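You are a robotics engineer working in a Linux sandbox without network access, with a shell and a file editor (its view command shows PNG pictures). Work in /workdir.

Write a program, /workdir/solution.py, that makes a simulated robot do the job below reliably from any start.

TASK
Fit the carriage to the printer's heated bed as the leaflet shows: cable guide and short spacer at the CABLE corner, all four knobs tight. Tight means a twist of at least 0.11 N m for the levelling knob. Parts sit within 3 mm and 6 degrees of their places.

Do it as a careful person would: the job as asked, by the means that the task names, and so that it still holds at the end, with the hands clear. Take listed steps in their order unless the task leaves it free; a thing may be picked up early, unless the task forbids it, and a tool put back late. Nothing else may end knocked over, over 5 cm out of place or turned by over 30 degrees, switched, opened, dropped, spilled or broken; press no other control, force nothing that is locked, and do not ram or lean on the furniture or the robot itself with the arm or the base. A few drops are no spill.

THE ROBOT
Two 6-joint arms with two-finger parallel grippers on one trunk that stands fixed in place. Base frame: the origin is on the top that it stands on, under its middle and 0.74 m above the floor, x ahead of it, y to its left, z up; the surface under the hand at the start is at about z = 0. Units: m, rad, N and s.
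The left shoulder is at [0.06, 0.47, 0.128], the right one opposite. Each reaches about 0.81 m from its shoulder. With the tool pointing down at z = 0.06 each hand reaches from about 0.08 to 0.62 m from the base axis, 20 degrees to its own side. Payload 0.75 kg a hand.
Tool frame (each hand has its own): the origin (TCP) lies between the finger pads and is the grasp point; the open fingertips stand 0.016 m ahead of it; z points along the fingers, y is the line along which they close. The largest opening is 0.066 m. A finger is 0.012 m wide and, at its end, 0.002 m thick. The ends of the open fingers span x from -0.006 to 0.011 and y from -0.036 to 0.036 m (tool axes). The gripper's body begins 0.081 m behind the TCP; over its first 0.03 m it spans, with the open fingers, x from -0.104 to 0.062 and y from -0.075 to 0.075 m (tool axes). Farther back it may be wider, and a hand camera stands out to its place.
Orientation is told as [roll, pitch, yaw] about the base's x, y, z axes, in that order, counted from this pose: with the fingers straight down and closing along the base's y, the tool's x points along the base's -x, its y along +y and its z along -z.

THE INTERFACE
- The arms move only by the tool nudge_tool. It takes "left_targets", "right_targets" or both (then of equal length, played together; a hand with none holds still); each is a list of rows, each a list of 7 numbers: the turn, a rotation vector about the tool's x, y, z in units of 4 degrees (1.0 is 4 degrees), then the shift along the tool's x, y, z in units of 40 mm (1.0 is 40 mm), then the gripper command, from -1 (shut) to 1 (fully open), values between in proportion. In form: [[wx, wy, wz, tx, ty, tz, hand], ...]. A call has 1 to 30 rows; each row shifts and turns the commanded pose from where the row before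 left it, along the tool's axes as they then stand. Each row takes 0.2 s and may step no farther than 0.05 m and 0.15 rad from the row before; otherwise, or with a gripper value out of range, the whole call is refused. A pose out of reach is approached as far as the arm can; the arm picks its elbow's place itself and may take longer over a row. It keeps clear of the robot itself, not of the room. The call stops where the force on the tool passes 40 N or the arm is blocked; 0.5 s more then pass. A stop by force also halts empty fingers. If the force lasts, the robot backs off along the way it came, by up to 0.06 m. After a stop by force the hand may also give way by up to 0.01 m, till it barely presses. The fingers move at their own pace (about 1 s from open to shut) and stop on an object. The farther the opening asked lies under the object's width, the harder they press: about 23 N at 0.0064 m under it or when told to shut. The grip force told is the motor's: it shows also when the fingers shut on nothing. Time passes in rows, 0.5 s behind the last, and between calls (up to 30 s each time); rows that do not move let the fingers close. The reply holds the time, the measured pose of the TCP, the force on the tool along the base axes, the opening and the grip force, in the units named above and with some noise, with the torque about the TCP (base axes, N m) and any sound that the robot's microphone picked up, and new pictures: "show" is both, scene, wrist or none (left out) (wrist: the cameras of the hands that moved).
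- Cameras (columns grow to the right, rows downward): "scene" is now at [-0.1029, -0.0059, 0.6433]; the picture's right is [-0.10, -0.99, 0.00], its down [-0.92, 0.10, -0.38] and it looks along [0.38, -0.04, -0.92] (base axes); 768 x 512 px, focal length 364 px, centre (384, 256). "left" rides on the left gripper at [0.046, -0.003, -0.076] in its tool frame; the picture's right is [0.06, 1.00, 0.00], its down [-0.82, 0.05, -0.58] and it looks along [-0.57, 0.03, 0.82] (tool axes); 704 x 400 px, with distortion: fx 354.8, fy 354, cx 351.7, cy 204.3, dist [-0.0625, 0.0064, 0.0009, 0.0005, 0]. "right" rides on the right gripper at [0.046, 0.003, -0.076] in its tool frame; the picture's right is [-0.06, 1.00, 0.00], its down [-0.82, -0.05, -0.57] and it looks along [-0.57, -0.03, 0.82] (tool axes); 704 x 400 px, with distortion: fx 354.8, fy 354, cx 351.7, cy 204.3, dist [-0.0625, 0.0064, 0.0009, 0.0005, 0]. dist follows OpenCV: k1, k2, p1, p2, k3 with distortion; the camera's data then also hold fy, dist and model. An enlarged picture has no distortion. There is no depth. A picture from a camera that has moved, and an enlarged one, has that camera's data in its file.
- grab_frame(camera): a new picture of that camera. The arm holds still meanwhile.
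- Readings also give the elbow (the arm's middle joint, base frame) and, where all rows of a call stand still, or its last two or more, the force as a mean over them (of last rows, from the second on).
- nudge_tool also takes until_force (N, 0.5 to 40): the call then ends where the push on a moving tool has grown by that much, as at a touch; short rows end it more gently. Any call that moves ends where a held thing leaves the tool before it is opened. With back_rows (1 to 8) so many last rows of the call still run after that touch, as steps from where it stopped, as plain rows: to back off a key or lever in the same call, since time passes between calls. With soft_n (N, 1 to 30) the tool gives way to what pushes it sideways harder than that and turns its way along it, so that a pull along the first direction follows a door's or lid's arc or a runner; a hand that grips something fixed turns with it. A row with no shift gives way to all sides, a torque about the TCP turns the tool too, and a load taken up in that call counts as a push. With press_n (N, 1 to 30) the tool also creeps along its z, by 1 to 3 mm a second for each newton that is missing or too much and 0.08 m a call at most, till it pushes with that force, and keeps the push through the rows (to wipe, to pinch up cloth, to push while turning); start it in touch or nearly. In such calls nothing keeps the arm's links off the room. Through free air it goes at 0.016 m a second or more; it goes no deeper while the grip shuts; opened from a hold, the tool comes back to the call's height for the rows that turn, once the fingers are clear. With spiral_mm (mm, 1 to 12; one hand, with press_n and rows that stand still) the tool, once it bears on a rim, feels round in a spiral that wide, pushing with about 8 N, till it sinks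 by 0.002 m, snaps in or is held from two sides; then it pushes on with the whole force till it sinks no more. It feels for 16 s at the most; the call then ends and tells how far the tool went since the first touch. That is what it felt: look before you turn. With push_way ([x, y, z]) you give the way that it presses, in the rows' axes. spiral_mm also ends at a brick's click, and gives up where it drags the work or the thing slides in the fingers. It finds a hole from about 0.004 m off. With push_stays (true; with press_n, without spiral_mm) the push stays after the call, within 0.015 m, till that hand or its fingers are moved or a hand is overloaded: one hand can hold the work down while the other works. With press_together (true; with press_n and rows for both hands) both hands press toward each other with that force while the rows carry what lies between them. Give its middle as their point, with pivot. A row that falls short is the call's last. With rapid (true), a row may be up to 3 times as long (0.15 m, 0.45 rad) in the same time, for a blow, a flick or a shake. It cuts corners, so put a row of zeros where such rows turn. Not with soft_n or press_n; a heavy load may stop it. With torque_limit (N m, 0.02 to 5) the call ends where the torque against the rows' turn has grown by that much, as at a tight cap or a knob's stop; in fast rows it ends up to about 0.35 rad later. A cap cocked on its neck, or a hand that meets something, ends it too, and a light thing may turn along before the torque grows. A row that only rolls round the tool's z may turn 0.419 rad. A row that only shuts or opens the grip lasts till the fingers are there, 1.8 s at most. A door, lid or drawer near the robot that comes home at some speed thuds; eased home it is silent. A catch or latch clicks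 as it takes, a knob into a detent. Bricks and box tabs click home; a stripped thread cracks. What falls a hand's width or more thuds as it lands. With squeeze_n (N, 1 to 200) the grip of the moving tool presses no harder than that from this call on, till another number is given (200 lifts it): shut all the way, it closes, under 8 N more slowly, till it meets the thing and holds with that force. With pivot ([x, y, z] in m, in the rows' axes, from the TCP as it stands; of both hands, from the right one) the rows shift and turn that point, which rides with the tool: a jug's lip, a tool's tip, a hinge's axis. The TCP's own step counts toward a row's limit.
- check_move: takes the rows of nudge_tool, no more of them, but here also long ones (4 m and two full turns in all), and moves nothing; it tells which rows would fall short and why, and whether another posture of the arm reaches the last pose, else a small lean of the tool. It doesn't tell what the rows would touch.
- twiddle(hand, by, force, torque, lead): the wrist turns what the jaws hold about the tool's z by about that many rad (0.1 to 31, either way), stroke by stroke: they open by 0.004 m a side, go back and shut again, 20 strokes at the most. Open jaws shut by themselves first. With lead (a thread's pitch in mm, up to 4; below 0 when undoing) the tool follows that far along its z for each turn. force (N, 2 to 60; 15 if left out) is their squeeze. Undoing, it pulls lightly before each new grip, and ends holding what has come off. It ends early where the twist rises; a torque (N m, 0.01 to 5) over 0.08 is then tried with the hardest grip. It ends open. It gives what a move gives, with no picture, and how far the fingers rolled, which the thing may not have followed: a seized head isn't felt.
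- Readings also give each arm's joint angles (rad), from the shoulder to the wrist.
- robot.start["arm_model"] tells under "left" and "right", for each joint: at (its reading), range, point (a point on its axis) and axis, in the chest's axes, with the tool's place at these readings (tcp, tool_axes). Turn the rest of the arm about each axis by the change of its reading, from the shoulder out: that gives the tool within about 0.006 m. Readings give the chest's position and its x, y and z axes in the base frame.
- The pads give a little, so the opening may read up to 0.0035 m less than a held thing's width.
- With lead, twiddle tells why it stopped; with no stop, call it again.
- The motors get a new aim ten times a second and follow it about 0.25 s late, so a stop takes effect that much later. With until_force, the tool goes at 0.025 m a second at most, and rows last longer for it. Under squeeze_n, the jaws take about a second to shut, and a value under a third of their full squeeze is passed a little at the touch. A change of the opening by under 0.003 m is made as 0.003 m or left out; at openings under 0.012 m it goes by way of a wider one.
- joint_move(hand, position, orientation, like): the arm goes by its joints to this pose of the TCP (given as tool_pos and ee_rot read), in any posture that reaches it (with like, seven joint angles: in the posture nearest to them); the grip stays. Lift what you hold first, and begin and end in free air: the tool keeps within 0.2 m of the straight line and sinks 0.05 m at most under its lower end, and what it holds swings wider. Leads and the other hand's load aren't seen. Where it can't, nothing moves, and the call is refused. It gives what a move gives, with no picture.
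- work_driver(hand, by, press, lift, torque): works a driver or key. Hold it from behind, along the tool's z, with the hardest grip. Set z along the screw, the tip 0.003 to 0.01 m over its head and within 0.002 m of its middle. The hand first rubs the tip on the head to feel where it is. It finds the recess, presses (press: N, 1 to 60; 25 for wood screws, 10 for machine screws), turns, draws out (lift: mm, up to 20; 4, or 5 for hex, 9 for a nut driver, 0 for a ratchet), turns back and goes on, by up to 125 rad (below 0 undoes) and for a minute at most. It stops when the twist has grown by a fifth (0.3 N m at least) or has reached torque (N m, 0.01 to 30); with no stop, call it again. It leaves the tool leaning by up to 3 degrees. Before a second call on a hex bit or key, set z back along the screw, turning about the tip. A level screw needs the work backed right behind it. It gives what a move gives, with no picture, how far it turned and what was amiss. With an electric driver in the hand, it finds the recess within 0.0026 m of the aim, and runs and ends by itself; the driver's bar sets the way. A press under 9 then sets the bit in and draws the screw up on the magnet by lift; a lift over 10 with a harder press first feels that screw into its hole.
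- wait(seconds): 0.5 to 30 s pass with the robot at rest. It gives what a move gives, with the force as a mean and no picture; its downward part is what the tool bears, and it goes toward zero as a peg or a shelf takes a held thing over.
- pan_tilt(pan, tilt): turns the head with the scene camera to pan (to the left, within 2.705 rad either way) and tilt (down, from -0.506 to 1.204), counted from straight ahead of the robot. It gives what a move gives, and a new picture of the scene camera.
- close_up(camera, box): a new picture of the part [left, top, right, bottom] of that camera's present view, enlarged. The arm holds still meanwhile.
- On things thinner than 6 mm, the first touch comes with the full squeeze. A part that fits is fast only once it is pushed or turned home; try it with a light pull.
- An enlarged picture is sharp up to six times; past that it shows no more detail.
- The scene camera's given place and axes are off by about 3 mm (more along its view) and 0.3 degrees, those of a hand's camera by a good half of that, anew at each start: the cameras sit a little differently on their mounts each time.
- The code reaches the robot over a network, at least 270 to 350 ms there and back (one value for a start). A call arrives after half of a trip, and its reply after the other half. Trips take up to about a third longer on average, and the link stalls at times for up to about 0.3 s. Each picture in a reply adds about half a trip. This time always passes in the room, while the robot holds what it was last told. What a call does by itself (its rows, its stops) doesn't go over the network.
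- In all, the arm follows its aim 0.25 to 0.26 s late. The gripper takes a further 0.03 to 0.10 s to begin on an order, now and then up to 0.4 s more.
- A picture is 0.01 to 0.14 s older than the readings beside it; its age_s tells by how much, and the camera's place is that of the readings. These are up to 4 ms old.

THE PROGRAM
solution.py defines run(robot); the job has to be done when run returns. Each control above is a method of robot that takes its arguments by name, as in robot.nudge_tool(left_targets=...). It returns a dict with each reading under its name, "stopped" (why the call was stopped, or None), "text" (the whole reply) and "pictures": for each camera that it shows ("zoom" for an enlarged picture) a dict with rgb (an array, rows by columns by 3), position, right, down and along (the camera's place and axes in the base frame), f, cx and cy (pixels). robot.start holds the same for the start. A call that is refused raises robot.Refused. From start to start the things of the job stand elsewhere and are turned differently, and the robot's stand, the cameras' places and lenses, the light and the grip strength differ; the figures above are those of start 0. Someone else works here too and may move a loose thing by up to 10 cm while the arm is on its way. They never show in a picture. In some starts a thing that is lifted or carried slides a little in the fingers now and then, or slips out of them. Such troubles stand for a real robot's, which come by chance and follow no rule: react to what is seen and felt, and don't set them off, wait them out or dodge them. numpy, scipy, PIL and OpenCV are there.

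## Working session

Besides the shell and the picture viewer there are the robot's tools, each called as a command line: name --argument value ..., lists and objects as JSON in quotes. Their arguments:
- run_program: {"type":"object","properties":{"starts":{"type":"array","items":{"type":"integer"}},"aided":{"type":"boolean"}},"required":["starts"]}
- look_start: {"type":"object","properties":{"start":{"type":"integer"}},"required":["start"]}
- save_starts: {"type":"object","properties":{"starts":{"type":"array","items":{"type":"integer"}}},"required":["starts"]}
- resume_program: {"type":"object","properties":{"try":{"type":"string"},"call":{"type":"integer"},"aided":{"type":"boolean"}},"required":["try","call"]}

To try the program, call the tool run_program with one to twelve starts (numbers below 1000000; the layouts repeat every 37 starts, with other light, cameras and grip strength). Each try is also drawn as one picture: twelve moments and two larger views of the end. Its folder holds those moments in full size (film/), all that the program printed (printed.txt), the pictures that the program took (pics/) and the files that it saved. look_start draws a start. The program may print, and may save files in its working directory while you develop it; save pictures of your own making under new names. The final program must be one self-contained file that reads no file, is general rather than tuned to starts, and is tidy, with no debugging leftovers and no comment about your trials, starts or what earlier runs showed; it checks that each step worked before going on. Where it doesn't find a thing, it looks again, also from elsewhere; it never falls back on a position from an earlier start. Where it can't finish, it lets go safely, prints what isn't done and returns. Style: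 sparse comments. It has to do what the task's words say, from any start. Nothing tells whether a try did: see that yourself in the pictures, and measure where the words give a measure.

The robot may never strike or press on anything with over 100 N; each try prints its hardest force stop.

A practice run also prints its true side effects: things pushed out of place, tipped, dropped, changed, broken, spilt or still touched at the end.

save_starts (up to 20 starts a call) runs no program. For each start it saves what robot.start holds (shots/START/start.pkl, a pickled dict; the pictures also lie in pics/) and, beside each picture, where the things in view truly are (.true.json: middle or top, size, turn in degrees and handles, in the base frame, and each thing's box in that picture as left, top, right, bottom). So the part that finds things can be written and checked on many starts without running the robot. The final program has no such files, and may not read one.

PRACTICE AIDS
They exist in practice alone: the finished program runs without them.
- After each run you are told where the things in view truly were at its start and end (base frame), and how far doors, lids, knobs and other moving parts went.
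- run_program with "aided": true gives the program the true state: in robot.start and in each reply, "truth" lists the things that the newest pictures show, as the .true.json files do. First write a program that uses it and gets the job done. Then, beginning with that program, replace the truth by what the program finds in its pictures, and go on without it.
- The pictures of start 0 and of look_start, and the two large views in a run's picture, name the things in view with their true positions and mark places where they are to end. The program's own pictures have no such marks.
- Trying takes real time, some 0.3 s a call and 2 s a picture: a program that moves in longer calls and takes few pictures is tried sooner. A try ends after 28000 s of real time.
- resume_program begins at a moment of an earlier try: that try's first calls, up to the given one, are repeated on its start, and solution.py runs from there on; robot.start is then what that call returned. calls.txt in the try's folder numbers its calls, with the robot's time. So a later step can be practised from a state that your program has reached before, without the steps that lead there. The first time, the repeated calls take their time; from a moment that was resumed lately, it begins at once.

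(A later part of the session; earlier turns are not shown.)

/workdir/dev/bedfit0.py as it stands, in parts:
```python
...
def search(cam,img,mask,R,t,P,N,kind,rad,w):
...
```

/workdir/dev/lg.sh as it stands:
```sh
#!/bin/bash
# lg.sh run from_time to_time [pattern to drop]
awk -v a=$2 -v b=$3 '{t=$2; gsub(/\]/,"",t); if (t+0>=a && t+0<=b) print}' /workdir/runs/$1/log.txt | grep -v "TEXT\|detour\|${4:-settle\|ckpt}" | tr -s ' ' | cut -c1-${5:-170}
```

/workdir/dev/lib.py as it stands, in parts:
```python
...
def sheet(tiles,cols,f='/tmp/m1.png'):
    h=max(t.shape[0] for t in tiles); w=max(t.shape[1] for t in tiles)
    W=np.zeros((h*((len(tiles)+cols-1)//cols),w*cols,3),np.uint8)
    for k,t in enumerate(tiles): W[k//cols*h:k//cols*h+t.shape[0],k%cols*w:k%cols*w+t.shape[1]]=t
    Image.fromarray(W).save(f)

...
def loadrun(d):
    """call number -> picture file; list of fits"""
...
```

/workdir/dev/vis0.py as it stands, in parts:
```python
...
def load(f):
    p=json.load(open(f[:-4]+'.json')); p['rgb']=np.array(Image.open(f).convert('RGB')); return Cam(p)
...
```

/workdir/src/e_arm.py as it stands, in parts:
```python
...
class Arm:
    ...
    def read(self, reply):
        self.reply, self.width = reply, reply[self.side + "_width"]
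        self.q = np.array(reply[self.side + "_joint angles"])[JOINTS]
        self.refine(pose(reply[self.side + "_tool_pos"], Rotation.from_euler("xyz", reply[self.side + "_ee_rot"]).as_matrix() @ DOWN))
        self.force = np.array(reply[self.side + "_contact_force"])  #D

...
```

run_program --starts '[1,4,5,9,10,14,18,19]' --aided true

```text
start 1: the program ran to its end; ended at 1618 s after 794 calls; force stops 0; side effects: none; picture: runs/016_start1/film.png
truly, at the start (base frame, m): heated bed middle [0.305, 0.029, 0.019], turned -85.0 degrees; cable guide middle [0.378, 0.375, 0.014], turned 75.0 degrees; short spacer middle [0.277, 0.366, 0.015], turned -90.0 degrees; long spacer middle [0.277, 0.314, 0.017], turned -90.0 degrees; long spacer middle [0.259, 0.279, 0.017], turned 6.0 degrees; long spacer middle [0.277, 0.21, 0.017], turned -90.0 degrees; bed carriage middle [0.235, -0.251, 0.018], turned -113.0 degrees; levelling knob middle [0.064, 0.321, 0.007], turned 134.0 degrees; levelling knob middle [0.206, 0.326, 0.015], turned 83.0 degrees; levelling knob middle [0.114, 0.227, 0.007], turned -72.0 degrees; levelling knob middle [0.337, 0.286, 0.015], turned 71.0 degrees; model kit box middle [0.57, -0.43, 0.035], turned -96.0 degrees; spacer board middle [0.277, 0.291, 0.006], turned -90.0 degrees; carriage board middle [0.281, -0.229, 0.004], turned -85.0 degrees
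truly, at the end (base frame, m): heated bed middle [0.296, 0.033, 0.019], turned -86.0 degrees; cable guide middle [0.381, 0.113, 0.01], turned -87.0 degrees; bed carriage middle [0.296, 0.034, 0.032], turned -86.0 degrees; levelling knob middle [0.366, 0.112, 0.033], turned 9.0 degrees; levelling knob middle [0.225, -0.047, 0.033], turned -54.0 degrees; levelling knob middle [0.375, -0.038, 0.033], turned -39.0 degrees; levelling knob middle [0.216, 0.103, 0.033], turned 19.0 degrees; spacer board middle [0.277, 0.291, 0.006], turned -90.0 degrees; carriage board middle [0.281, -0.229, 0.004], turned -85.0 degrees; model kit box middle [0.57, -0.43, 0.035], turned -96.0 degrees
[1274] Looking again: the knob has jammed above the carriage.
[1618] undone []
[1618] real 3138

start 4: the program ran to its end; ended at 881 s after 480 calls; force stops 0; side effects: none; picture: runs/016_start4/film.png
truly, at the start (base frame, m): heated bed middle [0.325, -0.08, 0.019], turned -90.0 degrees; cable guide middle [0.378, 0.274, 0.016], turned -35.0 degrees; short spacer middle [0.33, 0.24, 0.015], turned -90.0 degrees; long spacer middle [0.33, 0.188, 0.017], turned -90.0 degrees; long spacer middle [0.299, 0.166, 0.017], turned -10.0 degrees; long spacer middle [0.306, 0.044, 0.009], turned 79.0 degrees; bed carriage middle [0.268, -0.334, 0.018], turned 177.0 degrees; levelling knob middle [0.103, 0.227, 0.007], turned -90.0 degrees; levelling knob middle [0.22, 0.184, 0.009], turned 123.0 degrees; levelling knob middle [0.236, 0.097, 0.015], turned -11.0 degrees; levelling knob middle [0.392, 0.12, 0.015], turned -90.0 degrees; spacer board middle [0.33, 0.165, 0.006], turned -90.0 degrees; leaflet middle [0.611, -0.099, 0.133], turned -90.0 degrees; carriage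 board middle [0.337, -0.366, 0.004], turned -100.0 degrees
truly, at the end (base frame, m): heated bed middle [0.325, -0.078, 0.019], turned -90.0 degrees; cable guide middle [0.415, -0.003, 0.01], turned -90.0 degrees; short spacer middle [0.4, -0.003, 0.015], turned 9.0 degrees; long spacer middle [0.4, -0.153, 0.014], turned 75.0 degrees; long spacer middle [0.25, -0.154, 0.014], turned -51.0 degrees; long spacer middle [0.25, -0.004, 0.014], turned 96.0 degrees; bed carriage middle [0.325, -0.078, 0.033], turned 90.0 degrees; levelling knob middle [0.103, 0.227, 0.007], turned -90.0 degrees; levelling knob middle [0.22, 0.184, 0.009], turned 122.0 degrees; levelling knob middle [0.235, 0.097, 0.015], turned -11.0 degrees; levelling knob middle [0.4, -0.003, 0.038], turned -132.0 degrees; carriage board middle [0.337, -0.366, 0.004], turned -100.0 degrees; spacer board middle [0.33, 0.165, 0.006], turned -90.0 degrees; model kit box middle [0.62, -0.53, 0.035], turned -96.0 degrees
[758] Looking again: the bed is not where it was.
[847] Looking again: the left arm does not reach there.
[851] Looking again: the left arm does not reach there.
[856] Looking again: the left arm does not reach there.
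[862] Looking again: the left arm does not reach there.
[868] Looking again: the left arm does not reach there.
[873] Looking again: the left arm does not reach there.
[879] Looking again: the left arm does not reach there.
[879] undone ['tighten the last knob fitted', 'fit a knob', 'fit a knob', 'fit a knob']
[879] real 1337

start 5: the program ran to its end; ended at 1779 s after 872 calls; force stops 0; side effects: none; picture: runs/016_start5/film.png
truly, at the start (base frame, m): heated bed middle [0.29, 0.057, 0.019], turned -84.0 degrees; cable guide middle [0.329, 0.446, 0.012], turned -157.0 degrees; short spacer middle [0.295, 0.383, 0.015], turned -157.0 degrees; long spacer middle [0.28, 0.338, 0.017], turned -90.0 degrees; long spacer middle [0.253, 0.299, 0.017], turned -4.0 degrees; long spacer middle [0.268, 0.219, 0.017], turned -163.0 degrees; bed carriage middle [0.256, -0.22, 0.018], turned -77.0 degrees; levelling knob middle [0.215, 0.39, 0.015], turned -90.0 degrees; levelling knob middle [0.185, 0.317, 0.015], turned -169.0 degrees; levelling knob middle [0.111, 0.258, 0.007], turned -59.0 degrees; levelling knob middle [0.322, 0.252, 0.015], turned -93.0 degrees; leaflet middle [0.532, 0.019, 0.133], turned -89.0 degrees; spacer board middle [0.28, 0.315, 0.006], turned -90.0 degrees; carriage board middle [0.25, -0.194, 0.004], turned -107.0 degrees
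truly, at the end (base frame, m): heated bed middle [0.28, 0.058, 0.019], turned -85.0 degrees; long spacer middle [0.361, -0.009, 0.013], turned -4.0 degrees; bed carriage middle [0.28, 0.059, 0.032], turned 95.0 degrees; levelling knob middle [0.348, 0.14, 0.033], turned 67.0 degrees; levelling knob middle [0.199, 0.127, 0.033], turned 138.0 degrees; levelling knob middle [0.361, -0.01, 0.033], turned -21.0 degrees; levelling knob middle [0.212, -0.023, 0.033], turned 132.0 degrees; spacer board middle [0.28, 0.315, 0.006], turned -90.0 degrees; carriage board middle [0.25, -0.194, 0.004], turned -107.0 degrees; model kit box middle [0.57, -0.38, 0.035], turned -96.0 degrees
[819] Looking again: the knob has jammed above the carriage.
[869] Looking again: the knob has jammed above the carriage.
[915] Looking again: the knob has jammed above the carriage.
[1444] Looking again: the knob has jammed above the carriage.
[1779] undone []
[1779] real 3316

start 9: the program ran to its end; ended at 688 s after 357 calls; force stops 0; side effects: none; picture: runs/016_start9/film.png
truly, at the start (base frame, m): heated bed middle [0.308, -0.026, 0.019], turned -88.0 degrees; cable guide middle [0.378, 0.28, 0.016], turned 138.0 degrees; short spacer middle [0.28, 0.29, 0.015], turned -90.0 degrees; long spacer middle [0.28, 0.238, 0.017], turned -90.0 degrees; long spacer middle [0.28, 0.203, 0.017], turned 108.0 degrees; long spacer middle [0.248, 0.164, 0.017], turned -178.0 degrees; bed carriage middle [0.311, -0.334, 0.018], turned 17.0 degrees; levelling knob middle [0.097, 0.25, 0.007], turned -173.0 degrees; levelling knob middle [0.167, 0.218, 0.008], turned 66.0 degrees; levelling knob middle [0.091, 0.151, 0.007], turned 22.0 degrees; levelling knob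 middle [0.342, 0.17, 0.015], turned -90.0 degrees; leaflet middle [0.56, 0.027, 0.133], turned -86.0 degrees; spacer board middle [0.28, 0.215, 0.006], turned -90.0 degrees; carriage board middle [0.259, -0.308, 0.004], turned -79.0 degrees
truly, at the end (base frame, m): heated bed middle [0.308, -0.025, 0.019], turned -88.0 degrees; cable guide middle [0.396, 0.052, 0.01], turned -88.0 degrees; short spacer middle [0.38, 0.052, 0.016], turned 161.0 degrees; long spacer middle [0.23, 0.048, 0.014], turned -78.0 degrees; long spacer middle [0.385, -0.098, 0.014], turned 158.0 degrees; long spacer middle [0.235, -0.102, 0.014], turned 129.0 degrees; bed carriage middle [0.311, -0.334, 0.018], turned 17.0 degrees; levelling knob middle [0.097, 0.25, 0.007], turned -173.0 degrees; levelling knob middle [0.167, 0.218, 0.008], turned 67.0 degrees; levelling knob middle [0.091, 0.151, 0.007], turned 22.0 degrees; levelling knob middle [0.342, 0.17, 0.015], turned -90.0 degrees; carriage board middle [0.259, -0.308, 0.004], turned -79.0 degrees; spacer board middle [0.28, 0.215, 0.006], turned -90.0 degrees; model kit box middle [0.57, -0.48, 0.035], turned -96.0 degrees
[137] Looking again: the short spacer is not where it was seen.
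[558] Looking again: the carriage is not where it was seen.
[578] Looking again: the carriage is not where it was seen.
[599] Looking again: the carriage is not where it was seen.
[619] Looking again: the carriage is not where it was seen.
[640] Looking again: the carriage is not where it was seen.
[661] Looking again: the carriage is not where it was seen.
[681] Looking again: the carriage is not where it was seen.
[688] undone ['fit a carriage', 'fit a knob', 'fit a knob', 'fit a knob', 'fit a knob']
[688] real 1063

start 10: the program ran to its end; ended at 503 s after 255 calls; force stops 6, the hardest at 44 N; side effects: none; picture: runs/016_start10/film.png
truly, at the start (base frame, m): heated bed middle [0.309, -0.084, 0.019], turned 1.0 degrees; cable guide middle [0.394, 0.235, 0.018], turned -90.0 degrees; short spacer middle [0.33, 0.24, 0.015], turned -90.0 degrees; long spacer middle [0.33, 0.188, 0.017], turned -90.0 degrees; long spacer middle [0.33, 0.136, 0.017], turned -90.0 degrees; long spacer middle [0.356, 0.058, 0.017], turned -72.0 degrees; bed carriage middle [0.304, -0.367, 0.018], turned 9.0 degrees; levelling knob middle [0.24, 0.247, 0.015], turned 44.0 degrees; levelling knob middle [0.111, 0.168, 0.007], turned -94.0 degrees; levelling knob middle [0.238, 0.091, 0.015], turned 45.0 degrees; levelling knob middle [0.428, 0.145, 0.015], turned 120.0 degrees; spacer board middle [0.33, 0.165, 0.006], turned -90.0 degrees; carriage board middle [0.338, -0.331, 0.004], turned -103.0 degrees; leaflet middle [0.613, -0.093, 0.133], turned -94.0 degrees
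truly, at the end (base frame, m): heated bed middle [0.308, -0.083, 0.019], turned 1.0 degrees; cable guide middle [0.231, 0.007, 0.01], turned 1.0 degrees; short spacer middle [0.231, -0.009, 0.016], turned -117.0 degrees; long spacer middle [0.33, 0.188, 0.017], turned -90.0 degrees; long spacer middle [0.33, 0.136, 0.017], turned -90.0 degrees; long spacer middle [0.356, 0.058, 0.017], turned -72.0 degrees; bed carriage middle [0.302, -0.359, 0.018], turned 6.0 degrees; levelling knob middle [0.24, 0.247, 0.015], turned 44.0 degrees; levelling knob middle [0.111, 0.168, 0.007], turned -94.0 degrees; levelling knob middle [0.238, 0.091, 0.015], turned 45.0 degrees; levelling knob middle [0.428, 0.145, 0.015], turned 121.0 degrees; carriage board middle [0.338, -0.331, 0.004], turned -103.0 degrees; spacer board middle [0.33, 0.165, 0.006], turned -90.0 degrees; model kit box middle [0.62, -0.53, 0.035], turned -96.0 degrees
[59] Looking again: the cable guide is not where it was seen.
[185] Looking again: the short spacer does not sit in its place.
[219] Looking again: the short spacer is not in the fingers.
[253]    STOPPED stopped in row 15 (right hand): the force on the tool passed its limit at 40 N (the readings are from after the stop); the commanded pose is now the measured one :: lead [ 18.82  37.58  14.81  -3.89 -17.87   7.42]
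[257]    STOPPED stopped in row 7 (right hand): the force on the tool passed its limit at 40 N (the readings are from after the stop); the commanded pose is now the measured one :: lead [ 23.76  68.04  25.63   7.45 -33.01  14.87]
[261]    STOPPED stopped in row 6 (right hand): the force on the tool passed its limit at 44 N (the readings are from after the stop); the commanded pose is now the measured one :: lead [ 20.05  71.48  29.27   7.77 -30.19  16.12]
[264]    STOPPED stopped in row 6 (right hand): the force on the tool passed its limit at 41 N (the readings are from after the stop); the commanded pose is now the measured one :: lead [ 19.4   73.59  33.13   8.31 -31.13  18.04]
[268]    STOPPED stopped in row 7 (right hand): the force on the tool passed its limit at 41 N (the readings are from after the stop); the commanded pose is now the measured one :: lead [ 18.04  66.53  23.94   7.99 -25.07  12.09]
[272]    STOPPED stopped in row 7 (right hand): the force on the tool passed its limit at 42 N (the readings are from after the stop); the commanded pose is now the measured one :: lead [ 17.69  59.88  24.46   6.32 -26.82  15.01]
[274] Looking again: the short spacer is not where it was seen.
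[298] Looking again: the short spacer is not where it was seen.
[390] Looking again: the short spacer is not where it was seen.
[413] Looking again: the short spacer is not where it was seen.
[494] Looking again: no short spacer is seen.
[503] undone ['fit a short spacer', 'fit a long spacer', 'fit a long spacer', 'fit a long spacer', 'fit a carriage', 'fit a knob', 'fit a knob', 'fit a knob', 'fit a knob']
[503] real 738

start 14: the program ran to its end; ended at 1770 s after 870 calls; force stops 0; side effects: none; picture: runs/016_start14/film.png
truly, at the start (base frame, m): heated bed middle [0.324, -0.086, 0.019], turned 169.0 degrees; cable guide middle [0.42, 0.264, 0.016], turned -25.0 degrees; short spacer middle [0.313, 0.243, 0.015], turned 52.0 degrees; long spacer middle [0.333, 0.193, 0.017], turned -90.0 degrees; long spacer middle [0.329, 0.153, 0.017], turned -2.0 degrees; long spacer middle [0.334, 0.089, 0.017], turned -90.0 degrees; bed carriage middle [0.353, -0.38, 0.018], turned -84.0 degrees; levelling knob middle [0.268, 0.245, 0.015], turned -90.0 degrees; levelling knob middle [0.076, 0.118, 0.007], turned 63.0 degrees; levelling knob middle [0.158, 0.076, 0.007], turned -168.0 degrees; levelling knob middle [0.41, 0.175, 0.015], turned 18.0 degrees; spacer board middle [0.333, 0.17, 0.006], turned -90.0 degrees; leaflet middle [0.582, -0.138, 0.133], turned -87.0 degrees; carriage board middle [0.319, -0.349, 0.004], turned -93.0 degrees
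truly, at the end (base frame, m): heated bed middle [0.315, -0.085, 0.019], turned 168.0 degrees; cable guide middle [0.368, -0.189, 0.01], turned 167.0 degrees; short spacer middle [0.372, -0.175, 0.015], turned -161.0 degrees; long spacer middle [0.404, -0.027, 0.013], turned 64.0 degrees; bed carriage middle [0.315, -0.085, 0.032], turned -12.0 degrees; levelling knob middle [0.372, -0.174, 0.033], turned 176.0 degrees; levelling knob middle [0.226, -0.143, 0.033], turned -14.0 degrees; levelling knob middle [0.404, -0.028, 0.033], turned -101.0 degrees; levelling knob middle [0.257, 0.004, 0.033], turned -59.0 degrees; carriage board middle [0.319, -0.349, 0.004], turned -93.0 degrees; spacer board middle [0.334, 0.171, 0.006], turned -90.0 degrees; model kit box middle [0.62, -0.53, 0.035], turned -96.0 degrees
[256] Looking again: the short spacer is not where it was seen.
[336] Looking again: no short spacer is seen.
[1035] Looking again: the knob is not where it was seen.
[1341] Looking again: the right arm does not reach there.
[1770] undone []
[1770] real 3253

start 18: the program ran to its end; ended at 1800 s after 910 calls; force stops 0; side effects: none; picture: runs/016_start18/film.png
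truly, at the start (base frame, m): heated bed middle [0.349, 0.011, 0.019], turned -92.0 degrees; cable guide middle [0.41, 0.364, 0.016], turned -143.0 degrees; short spacer middle [0.37, 0.303, 0.015], turned 176.0 degrees; long spacer middle [0.292, 0.286, 0.017], turned 133.0 degrees; long spacer middle [0.339, 0.228, 0.017], turned 11.0 degrees; long spacer middle [0.361, 0.159, 0.017], turned -153.0 degrees; bed carriage middle [0.305, -0.266, 0.018], turned 147.0 degrees; levelling knob middle [0.265, 0.34, 0.015], turned -90.0 degrees; levelling knob middle [0.09, 0.265, 0.007], turned 178.0 degrees; levelling knob middle [0.24, 0.195, 0.015], turned 67.0 degrees; levelling knob middle [0.423, 0.2, 0.015], turned -21.0 degrees; spacer board middle [0.33, 0.265, 0.006], turned -90.0 degrees; carriage board middle [0.314, -0.241, 0.004], turned -96.0 degrees; leaflet middle [0.578, -0.053, 0.133], turned -91.0 degrees
truly, at the end (base frame, m): heated bed middle [0.343, 0.009, 0.019], turned -96.0 degrees; cable guide middle [0.442, 0.073, 0.01], turned -97.0 degrees; long spacer middle [0.409, -0.074, 0.013], turned -43.0 degrees; bed carriage middle [0.343, 0.01, 0.032], turned 84.0 degrees; levelling knob middle [0.426, 0.075, 0.033], turned 77.0 degrees; levelling knob middle [0.409, -0.074, 0.033], turned -24.0 degrees; levelling knob middle [0.277, 0.092, 0.033], turned 29.0 degrees; levelling knob middle [0.26, -0.057, 0.033], turned 32.0 degrees; spacer board middle [0.33, 0.265, 0.006], turned -90.0 degrees; carriage board middle [0.314, -0.241, 0.004], turned -96.0 degrees; model kit box middle [0.62, -0.43, 0.035], turned -96.0 degrees
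[1440] Looking again: the knob has jammed above the carriage.
[1800] undone []
[1800] real 3353

start 19: the program ran to its end; ended at 519 s after 246 calls; force stops 0; side effects: none; picture: runs/016_start19/film.png
truly, at the start (base frame, m): heated bed middle [0.218, 0.005, 0.019], turned -1.0 degrees; cable guide middle [0.259, 0.377, 0.014], turned -151.0 degrees; short spacer middle [0.222, 0.335, 0.015], turned -86.0 degrees; long spacer middle [0.226, 0.283, 0.017], turned -86.0 degrees; long spacer middle [0.229, 0.231, 0.017], turned -86.0 degrees; long spacer middle [0.233, 0.179, 0.017], turned -86.0 degrees; bed carriage middle [0.236, -0.267, 0.018], turned 133.0 degrees; levelling knob middle [0.071, 0.232, 0.007], turned -139.0 degrees; levelling knob middle [0.175, 0.254, 0.015], turned -78.0 degrees; levelling knob middle [0.179, 0.163, 0.015], turned 12.0 degrees; levelling knob middle [0.292, 0.219, 0.015], turned -86.0 degrees; model kit box middle [0.52, -0.43, 0.035], turned -96.0 degrees; carriage board middle [0.218, -0.265, 0.004], turned -62.0 degrees; spacer board middle [0.227, 0.26, 0.006], turned -86.0 degrees; leaflet middle [0.491, 0.124, 0.133], turned -87.0 degrees
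truly, at the end (base frame, m): heated bed middle [0.218, 0.005, 0.019], turned -1.0 degrees; cable guide middle [0.144, 0.097, 0.01], turned -1.0 degrees; short spacer middle [0.144, 0.081, 0.016], turned -109.0 degrees; long spacer middle [0.226, 0.283, 0.017], turned -86.0 degrees; long spacer middle [0.229, 0.231, 0.017], turned -86.0 degrees; long spacer middle [0.233, 0.179, 0.017], turned -86.0 degrees; bed carriage middle [0.236, -0.267, 0.018], turned 133.0 degrees; levelling knob middle [0.071, 0.232, 0.007], turned -139.0 degrees; levelling knob middle [0.176, 0.254, 0.015], turned -78.0 degrees; levelling knob middle [0.179, 0.163, 0.015], turned 12.0 degrees; levelling knob middle [0.292, 0.219, 0.015], turned -86.0 degrees; carriage board middle [0.218, -0.265, 0.004], turned -62.0 degrees; spacer board middle [0.227, 0.26, 0.006], turned -86.0 degrees; model kit box middle [0.52, -0.43, 0.035], turned -96.0 degrees; leaflet middle [0.491, 0.124, 0.133], turned -87.0 degrees
[180] Looking again: the short spacer does not sit in its place.
[200] Looking again: the short spacer is not where it was seen.
[257] Looking again: the short spacer is not where it was seen.
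[296] Looking again: the short spacer is not where it was seen.
[394]    STOPPED None :: lead [ 338.08  344.68 -442.83  -52.36  229.75   16.52]
[402]    STOPPED None :: lead [ 344.99  348.05 -453.61  -56.91  244.96   13.44]
[410]    STOPPED None :: lead [ 344.93  349.74 -445.64  -61.39  232.6     9.52]
[414] Looking again: the left arm is blocked on its way.
[510]    STOPPED None :: lead [ 333.94  228.2  -264.81  -10.78   85.04  -95.18]
[510] Looking again: it found no way there; nothing moved.
[510] Looking again: it found no way there; nothing moved.
[519] undone ['fit a short spacer', 'fit a long spacer', 'fit a long spacer', 'fit a long spacer', 'fit a carriage', 'fit a knob', 'fit a knob', 'fit a knob', 'fit a knob']
[519] real 767
```

```bash
cd /workdir && for s in 1 4 5 9 10 14 18 19; do echo "== $s"; grep -h "placed " runs/016_start$s/log.txt | tr -s ' ' | sed 's/placed //; s/\b0\./\./g; s/ spacer//; s/cable //; s/ off//' | awk '{ $1=""; print }' | sed -E 's/(\.[0-9])[0-9]( |\])/\1\2/g' | cut -c1-62 | tr '\n' ';' ; echo; done
```

```text
== 1
 121] guide .8 [ .3 -.5 .6] [ .2 .0 -.3]; 184] short .7 [-.1 .5 2.7] [ .2 -.2 .0]; 312] long .7 [.1 .0 .4] [ .3 -.0 .0]; 389] long .8 [-.3 -.4 .7 ] [ .0 .1 -.2]; 446] long .7 [-.8 .0 1.2] [-.0 -.1 .1]; 522] carriage .9 [ .4 -.2 -.5 ] [-.2 -.1 .0]; 625] knob .8 [-.1 .5 .6] [-.1 .0 -.0]; 797] knob .8 [ .2 -.6 2.7] [-.2 .3 -.1]; 848] knob .8 [-.0 .3 .9] [-.1 .4 .2]; 1048] knob .8 [ .6 -.0 1.3] [.5 .7 .0]; 1102] knob .8 [-.4 .2 1. ] [ .2 -.2 -.1]; 1274] knob .7 [-.4 -.9 3.2] [ .5 -.2 -.0]; 1322] knob .7 [-.0 -1.0 2.6] [ .9 -.3 .0]; 1426] knob .8 [-.6 -.3 -.6] [ .4 -.3 -.1 ]; 1608] knob .8 [-.6 -.6 1.3] [ .0 -.0 .1];
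== 4
 152] guide .9 [ .2 -.1 .1] [-.0 -1.0 -.2]; 312] short .8 [ .3 -.1 1.6] [ .1 -.3 .1]; 459] long .7 [ .4 -.2 .9] [-.0 .4 .5 ]; 574] long .7 [-.2 -.4 -.2] [.3 .1 .1]; 634] long .8 [-.0 .5 .5] [ .0 -.0 -.0]; 707] carriage .9 [ .4 .1 -.2] [-.3 -.1 .0]; 840] knob .8 [ .6 -1.0 1.6] [.0 .8 .1];
== 5
 143] guide .8 [-.5 -.5 .3] [ .2 -.0 -.0]; 210] short .7 [-.1 -.6 1.1] [-.1 .0 .0]; 371] long .8 [ .3 -.4 -.0] [ .3 -.1 .1]; 444] long .7 [.3 .1 .2] [ .3 .0 -.0]; 503] long .7 [-.2 -.4 .9] [-.0 -.1 -.0]; 576] carriage .8 [-.3 -.4 -.3] [-.3 .1 -.0]; 641] knob .8 [-.4 -.0 .0] [-.0 -.6 .0]; 819] knob .8 [ .8 -. 3. ] [-.3 -.3 .0]; 869] knob .7 [.6 1.7 4.0] [-.1 .2 -.1]; 915] knob .7 [.7 1.3 3.3] [-.6 .5 .0]; 962] knob .1 [ 1.1 -2.8 2.8] [ 1.3 -.5 -.0]; 1010] knob .8 [-.1 .3 .5] [-.0 .2 . ]; 1209] knob .7 [ .6 -.1 1.4] [-.2 .3 -.1]; 1270] knob .7 [-.6 .4 .7] [ .2 -.1 .3]; 1444] knob .8 [-.5 -.4 3.1] [ .5 .3 -.0]; 1492] knob .7 [-.1 -1.0 2.9] [.5 .1 .0]; 1594] knob .8 [-.4 -.3 -.8] [ .5 -.3 -.1 ]; 1770] knob .8 [-.3 -.5 1.0] [ .2 -.4 -. ];
== 9
 126] guide .8 [ .3 -.1 .0] [ .2 -.0 -.3]; 203] short .7 [ .1 -.3 1.1] [-.1 .0 .0]; 319] long .8 [-.4 -.4 -.1] [.2 .1 .0]; 481] long .7 [ .2 -.5 -.3] [.4 .0 .0]; 541] long .8 [-.4 .4 1.2] [ .1 -.1 .0];
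== 10
 136] guide .8 [-.5 .2 .7 ] [-.0 .3 .1]; 185] short .7 [-1.2 .2 4.0] [-.4 -.0 -.0];
== 14
 189] guide .8 [ .5 -.4 .6] [.2 .5 .0]; 432] short .7 [ .6 -.1 1.0] [-.4 .0 -.0]; 500] long .8 [ .1 -.1 -1.5 ] [ .1 -.6 .2]; 565] long .7 [-.1 -.1 -.3] [-.1 .0 -.0]; 675] long .8 [ .5 -.0 .9] [-.0 -.0 .0]; 744] carriage .8 [ .0 -.6 -.5] [-.3 -.0 -.0]; 862] knob .8 [ .6 -.5 .6] [ .0 -.0 -.2]; 1023] knob .8 [ .4 -.2 1.8] [ .3 .2 -.1]; 1097] knob .8 [-.6 .4 -.1] [-.0 -.4 .0]; 1275] knob .8 [-.7 .6 -.3] [-.5 -.9 .0]; 1338] knob .8 [-.0 -.5 1.1] [-.2 -.0 -.2]; 1516] knob .8 [-.4 -.3 2.3] [-.1 -.3 .0]; 1587] knob .8 [-.1 -.7 -.4] [ .1 -.1 -.0]; 1761] knob .7 [ .3 -.4 1.2] [ .3 -.0 .0];
== 18
 152] guide .8 [ .3 .0 -.2] [ .2 .0 -.0]; 221] short .7 [ .1 -.0 1.1] [-.1 -.0 -.0]; 323] long .7 [-.2 .6 -.0] [ .2 -.1 -.0]; 458] long .7 [-.8 -.6 -.6] [ .3 -.3 .0]; 521] long .7 [-.4 -.4 1.1] [ .0 .0 -.1]; 612] carriage .8 [ .3 -.0 -.4] [-.3 -.2 .1]; 668] knob .8 [-.4 -.0 .6] [-.0 -. -.1]; 906] knob .8 [-.4 -.1 1.6] [-.0 -.1 .1]; 1014] knob .8 [-.6 .6 -.5] [-.1 .0 .0]; 1209] knob .8 [-.7 .0 1.4] [-.5 -.2 .1]; 1266] knob .8 [-.1 .3 -.3] [-.2 -.0 -.0]; 1440] knob .8 [-.7 -.5 3.0] [.7 .0 .2]; 1494] knob .7 [-.4 -1.1 2.6] [ 1.1 -.3 . ]; 1629] knob .8 [ .1 .6 -1.0] [-.5 -.0 -.0]; 1792] knob .8 [-.0 .6 1.1] [-.4 .0 -.1];
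== 19
 123] guide .8 [-.5 .3 .8] [ .0 .2 -.2 ]; 180] short .6 [-1.0 .6 4.4] [-.2 -.2 -.0];
```

```bash
cd /workdir && bash dev/lg.sh 016_start10 186 258 "settle\|ckpt\|slide\|guide at\|knob at\|long spacer at" 125; echo; bash dev/lg.sh 016_start14 190 345 "settle\|ckpt\|slide\|guide at\|knob at\|long spacer at\|sight held" 110 | head -40
```

```text
[100 196] bed [ 0.31 -0.08 0. 0. -0. 0.01] [0.78 0.96 0.99 0. 0. ]
[101 196] short spacer at [0.1 0.47 0.02] 0.39
[101 196] short spacer at [0.27 0.01 0.02] 0.53
[103 200] short spacer at [0.1 0.47 0.02] 0.34
[103 200] short spacer at [0.27 0.01 0.02] 0.51
[104 200] short spacer at [-0.07 0.27 0.02] 0.41
[104 200] short spacer at [0.1 0.47 0.02] 0.40
[104 200] short spacer at [-0. 0.43 0.02] 0.36
[105 200] short spacer at [0.27 0.01 0.02] 0.50
[105 200] short spacer at [ 0.22 -0.3 0.02] 0.70
[107 205] spot short spacer 0.66 [ 219. -304.66 12.84] tilt 3.7 moved [ 1.51 -3.55 3.82]
[107 205] short spacer by right cost 0.00 lean 0.00 direct True
[111 212] spot short spacer 0.65 [ 220.46 -303.07 8.67] tilt 14.5 moved [ 0.36 0.16 -2.32]
[111 212] pick miss [-0.54 -1.23 19.94]
[115 219] gripped 0.0 held [ 3.26 0. 15.65] tilt 14.3
[115 219] TROUBLE the short spacer is not in the fingers
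[121 229] bed [ 0.31 -0.08 0. 0. -0. 0.01] [0.8 0.96 0.99 0. 0. ]
[122 229] short spacer at [0.1 0.47 0.02] 0.36
[122 229] short spacer at [0.27 0.01 0.02] 0.54
[124 233] short spacer at [0.1 0.47 0.02] 0.34
[124 233] short spacer at [0.27 0.01 0.02] 0.53
[124 233] short spacer at [0.12 0.55 0.02] 0.47
[125 233] short spacer at [0.1 0.47 0.02] 0.32
[125 233] short spacer at [0.1 0.56 0.02] 0.21
[125 233] short spacer at [-0.11 0.25 0.02] 0.39
[125 233] short spacer at [-0.1 0.24 0.02] 0.49
[125 233] short spacer at [-0. 0.43 0.02] 0.32
[126 233] short spacer at [0.27 0.01 0.02] 0.49
[126 233] short spacer at [ 0.22 -0.3 0.02] 0.70
[129 241] spot short spacer 0.67 [ 219.53 -303.19 9.57] tilt 4.9 moved [ 2.94 -2.83 0.55]
[129 241] short spacer by right cost 0.00 lean 0.00 direct True
[133 248] spot short spacer 0.63 [ 231.3 -302.38 0.35] tilt 36.3 moved [ 14.89 -1.72 -11.33]
[133 248] pick miss [-9.61 -9. 27.71]
[134 253] STOPPED stopped in row 15 (right hand): the force on the tool passed its limit at 40 N (the readings are from after
[136 257] STOPPED stopped in row 7 (right hand): the force on the tool passed its limit at 40 N (the readings are from after 

[99 200] spot short spacer 1.01 [314.08 242.2 6.07] tilt 0.5 moved [ 7.25 2.02 -2.93]
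[99 200] short spacer by left cost 3.17 lean 0.00 direct False
[105 212] spot short spacer 0.83 [313.32 242.17 5.75] tilt 0.4 moved [-0.88 -0.04 -0.06]
[105 212] pick miss [ 0.95 -0.16 16.45]
[109 218] gripped 0.0133 held [ 2.52 0. 15.09] tilt 0.4
[111 220] rest 0.77 of 11 [ 0. -0.08 0. ]
[114 226] sight bed 1 1 [0.86 0.85 0.85 0. 0. ] moved [ 0.73 10.21 -2.36] [ 0.47 0.2 -0.56]
[125 256] TROUBLE the short spacer is not where it was seen
[130 265] bed [ 0.32 -0.09 -0.01 0. 0. 2.96] [0.57 0.96 0.99 0. 0. ]
[134 269] short spacer at [-0.01 0.42 0.02] 0.34
[134 269] short spacer at [0.23 0.01 0.02] 0.58
[136 269] short spacer at [ 0.15 -0.48 0.02] 0.44
[136 269] short spacer at [ 0.38 -0.37 0.02] 0.35
[137 269] short spacer at [0.45 0.69 0.02] 0.60
[147 290] short spacer at [0.08 0.55 0.02] 0.55
[150 301] short spacer at [0.09 0.37 0.02] 0.28
[150 301] short spacer at [0.07 0.37 0.02] 0.25
[150 301] short spacer at [ 0.23 -0.1 0.02] 0.29
[150 301] short spacer at [0.1 0.37 0.02] 0.34
[150 301] short spacer at [-0.02 -0.08 0.02] 0.51
[150 301] short spacer at [-0.22 0.27 0.02] 0.54
[153 311] short spacer at [ 0.39 -0.37 0.02] 0.41
[157 320] short spacer at [0.32 0.01 0.02] 0.55
[159 325] short spacer at [ 0.07 -0.55 0.02] 0.48
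[162 336] short spacer at [ 0.14 -0.4 0.02] 0.44
[162 336] TROUBLE no short spacer is seen
```

```bash
cd /workdir && ls runs/016_start14/ov | sed -n '28,40p' | tr '\n' ' '; python3 - <<'E'
exec(open('/workdir/dev/lib.py').read())
pics,fits=loadrun('016_start14')
ld=lambda f:np.array(Image.open(f).convert('RGB'))
t=[ld(glob.glob('/workdir/runs/016_start14/ov/0125_lost*')[0]),ld(pics[130])[:400,:704],ld('/workdir/runs/016_start10/ov/0107_spot.jpg'),ld(glob.glob('/workdir/runs/016_start10/ov/009?_placed.jpg')[-1])]
sheet(t,2)
E
```

```text
0113_held.jpg 0114_bed.jpg 0125_lost0.28.jpg 0183_spot.jpg 0189_spot.jpg 0195_held.jpg 0198_held.jpg 0199_bed.jpg 0205_held.jpg 0206_bed.jpg 0208_held.jpg 0209_bed.jpg 0217_bed.jpg 
```

View /tmp/m1.png

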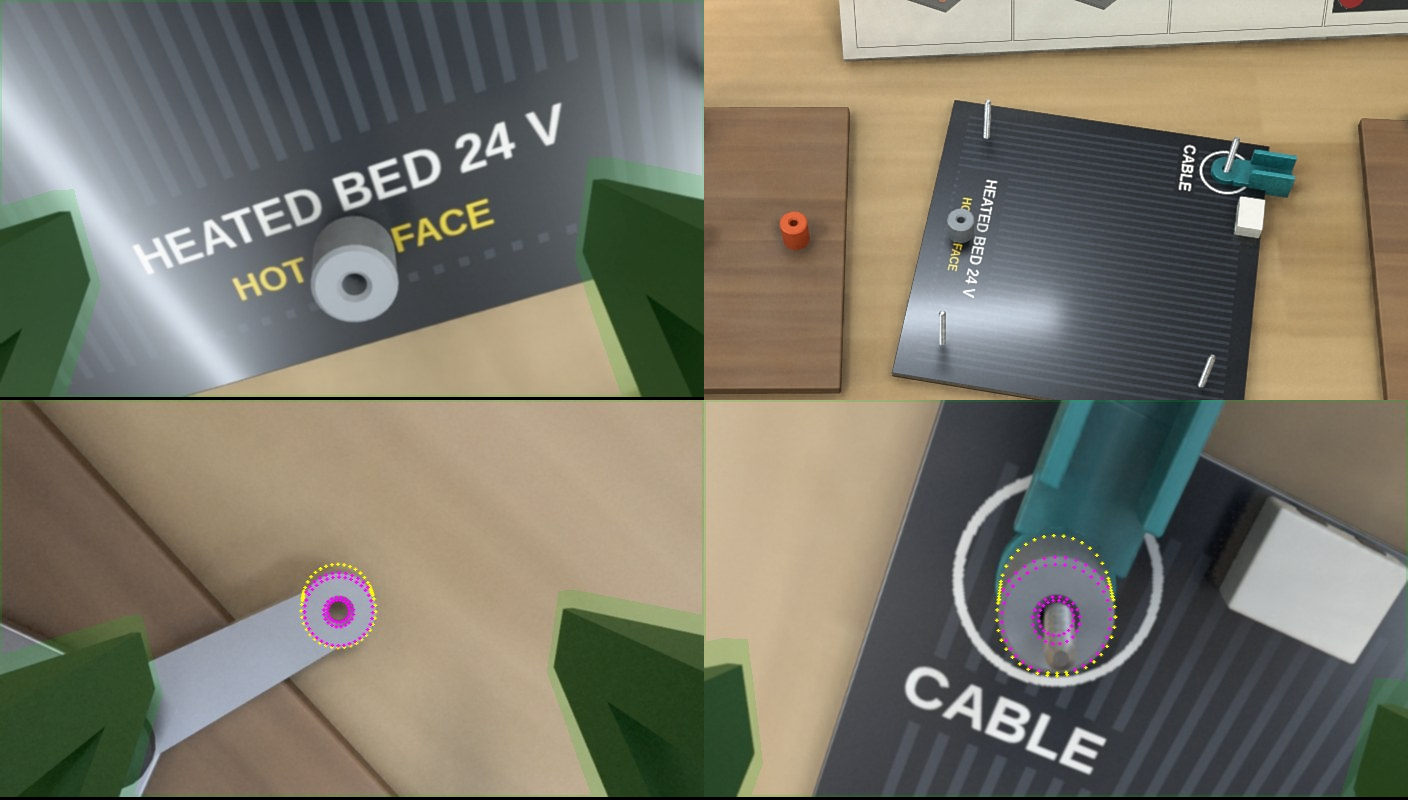

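```bash
cd /workdir && bash dev/lg.sh 016_start9 543 580 "settle\|ckpt\|slide\|guide at\|knob at\|spacer at" 125; bash dev/lg.sh 016_start19 340 415 "settle\|ckpt\|slide\|guide at\|knob at\|spacer at" 125; grep -h " 39[0-9]\.[0-9]* left\| 38[0-9]\.[0-9]* left" runs/016_start19/moves.txt | tr -s ' ' | cut -c1-120 | head -3;  grep TEXT runs/016_start19/log.txt | cut -c1-250 | head -3; bash dev/lg.sh 016_start4 730 842 "settle\|ckpt\|slide\|guide at\|knob at\|spacer at\|sight held" 125; bash dev/lg.sh 016_start14 1024 1036; bash dev/lg.sh 016_start14 1338 1341;  python3 - <<'E'
exec(open('/workdir/dev/lib.py').read())
st=pickle.load(open('/workdir/shots/0/start.pkl','rb')); print(np.array(st['arm_model']['left']['range']).round(2).tolist())
E
ls runs/016_start9/ov | tail -4
```

```text
[294 550] carriage at [ 0.31 -0.33 0.02] 0.94
[294 550] carriage at [ 0.3 -0.32 0.04] 0.95
[296 558] TROUBLE the carriage is not where it was seen
[301 567] bed [ 0.31 -0.03 -0. -0.01 -0.01 -1.54] [0.97 0.76 0.99 0. 0. ]
[304 571] carriage at [ 0.3 -0.32 0.04] 0.95
[306 578] TROUBLE the carriage is not where it was seen
[193 394] STOPPED None :: lead [ 338.08 344.68 -442.83 -52.36 229.75 16.52]
[196 402] STOPPED None :: lead [ 344.99 348.05 -453.61 -56.91 244.96 13.44]
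[199 410] STOPPED None :: lead [ 344.93 349.74 -445.64 -61.39 232.6 9.52]
[201 414] TROUBLE the left arm is blocked on its way
195 397.6 left p [ 60.57 26.22 153.89] q [ 1.64 0.5 1.12 -0.14 1.77 -0.58] lead [ -0.34 -38.13 -21.27 -1.19 12.71 -4.84]
[395 741] spot knob 0.86 [393.4 118.91 9.38] tilt 0.2 moved [ 0.23 -0.42 -0.36]
[395 741] pick miss [ 0.12 -0.75 17.46]
[399 748] gripped 0.0378 held [-3.04 0. 13.74] tilt 0.2
[404 755] sight bed 1 1 [0.86 0. 0.71 0. 0.78] moved [ 5.94 -2.14 0.44] [ 0.35 0.04 -0.48]
[407 758] sight bed 1 1 [0.18 0.62 0.81 0. 0.72] moved [ 0.89 0.22 -1.05] [-0.02 -0.35 0.13]
[407 758] TROUBLE the bed is not where it was
[412 768] bed [ 0.32 -0.08 -0. -0. -0. -1.56] [0.97 0.85 0.98 0. 0.75]
[413 768] rest 0.82 of 12 [-0.07 0. 0. ]
[424 802] spot knob 1.02 [324.59 1.69 6.22] tilt 0.2 moved [1.34 3.25 1.03]
[424 802] knob by right cost 0.10 lean 0.00 direct True
[429 812] spot knob 0.85 [324.5 1.92 5.04] tilt 0.3 moved [-0.08 0.1 -0.97]
[429 812] pick miss [-0.11 0.21 17.95]
[432 818] gripped 0.0384 held [-1.5 0. 14.77] tilt 0.3
[437 822] sight bed 1 1 [0.85 0.82 0.96 0. 0.92] moved [-2.33 4.63 -0.32] [ 0.32 -0.53 0.34]
[441 831] line up 0 miss [-0. -0.05 1.17] [ 0.38 -0.16 0.15]
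[443 835] entry knob short 0.6 at [ 0.38 -0.2 0.59 3.56 2.72 -0.23]
[447 840] sight bed 1 1 [0.85 0.63 0.84 0. 0.81] moved [-1.68 0.92 -0.64] [0.22 0.12 0.1 ]
[448 840] placed knob 0.86 off [ 0.61 -1.07 1.61] [0.01 0.87 0.12]
[449 842] tighten left stroke 2.4 -2.3
[525 1035] TROUBLE the knob is not where it was seen
[670 1338] sight bed 1 1 [0.93 0.86 0.47 0. 0.79] moved [-0.17 -0.77 0.35] [0.16 0.12 0.34]
[671 1338] placed knob 0.86 off [-0.07 -0.53 1.14] [-0.25 -0.04 -0.27]
[672 1341] tighten right stroke -2.8 0.2
[672 1341] TROUBLE the right arm does not reach there
[[-3.05, 3.05], [-1.82, 1.22], [0.0, 0.0], [0.03, 3.11], [-3.05, 3.05], [-1.83, 2.2], [-3.05, 3.05]]
0326_lost0.25.jpg
0336_lost0.27.jpg
0346_lost0.26.jpg
0356_lost0.27.jpg
```

```bash
cd /workdir && cat > dev/tq.py <<'E'
import re,sys,glob
for f in sorted(glob.glob(f'/workdir/runs/{sys.argv[1]}*/log.txt')):
    print(f.split('/')[3],end='')
    for l in open(f):
        if ' tighten ' in l and 'stroke' in l:
            w=l.split(); first=float(w[-2]); sg=1 if float(w[-1])>first else -1; tot=0; print('\n  ',w[3][0],f'{abs(float(w[-1])-first):.1f}',end=' ')
        m=re.search(r'rolled to (\S+) rest (\S+) twist (\S+)',l)
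        if m: tot+=float(m[1])-first*sg; print(f'{float(m[3])*100:.0f}',end=',') if float(m[3])<0.15 else print(f'[{tot:.1f} {float(m[3])*100:.0f}]',end='')
        m=re.search(r'snug q6 (\S+) lead (\S+) twist (\S+)',l)
        if m: print(f's{float(m[3])*100:.0f}/{m[2]}',end=' ')
    print()
E
python3 dev/tq.py 016 | grep -v "^016_start\(9\|10\|19\|4\)$" | cut -c1-150
```

```text
016_start1
   l 4.7 1,8,6,2,6,0,0,1,s24/40 s29/43 [38.7 29]
   r 4.7 2,9,5,6,7,13,-0,5,s9/22 s11/20 s12/23 s10/22 s15/22 s16/22 s17/24 s21/24 s29/35 [38.6 29]
   l 4.7 9,1,11,0,6,-1,-1,0,s24/27 s25/31 [38.1 25]
   l 4.7 s24/39 s29/41 [0.1 29]
   r 4.7 10,5,8,3,5,4,0,3,s19/33 s25/34 s23/35 [38.2 23]
016_start14
   r 4.7 9,10,3,6,3,3,4,9,s18/31 s26/34 s24/35 [38.5 24]
   l 4.7 -1,5,5,5,2,5,5,10,s21/29 s25/31 s21/29 s30/32 s30/35 [38.6 30]
   r 3.0 
   r 4.7 4,3,5,3,4,2,5,6,s19/34 s19/35 s18/38 s23/38 s26/45 [38.2 26]
   r 4.7 -3,-2,5,1,-0,-2,1,-0,s23/34 s24/35 [38.5 24]
016_start18
   l 3.1 1,6,0,2,3,1,1,6,6,6,6,8,s18/29 s18/29 s10/26 s6/27 s9/25 s12/27 s18/24 s23/30 s20/31 s22/30 s22/35 [38.5 22]
   r 4.7 9,1,7,2,6,2,-1,4,s23/38 s17/36 s23/41 s27/37 [38.6 27]
   l 4.7 3,11,2,2,1,1,4,-3,s20/32 s19/36 s22/36 s32/49 [38.6 32]
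   l 4.7 s27/37 s36/47 [0.1 36]
   r 4.7 6,4,3,2,5,0,-0,6,s15/31 s18/31 s20/32 s24/34 s26/37 [38.3 26]
   l 4.7 
   l 4.7 
   l 4.7 
   l 4.7 
   l 4.7 
   l 4.7 
   l 4.7 
016_start5
   l 4.7 -2,7,-2,0,-4,-3,-3,3,s19/37 s25/36 s18/36 s26/36 s28/37 [38.5 28]
   l 4.7 s27/48 s36/48 [0.1 36]
   l 4.7 s28/52 s33/60 [0.1 33]
   l 4.7 s20/44 s37/57 s39/61 [0.1 39]
   r 4.7 11,2,6,-1,1,4,2,4,s8/30 s11/25 s14/31 s26/36 s17/37 s27/38 s22/33 [38.6 22]
   l 4.7 7,10,-2,8,-3,-2,4,-3,s24/38 s18/37 s13/26 s10/31 s25/36 s25/35 [38.5 25]
   l 4.7 s24/54 s28/56 [0.1 28]
   r 4.7 5,9,6,5,6,2,7,5,s15/34 s22/29 s25/31 [38.5 25]
```

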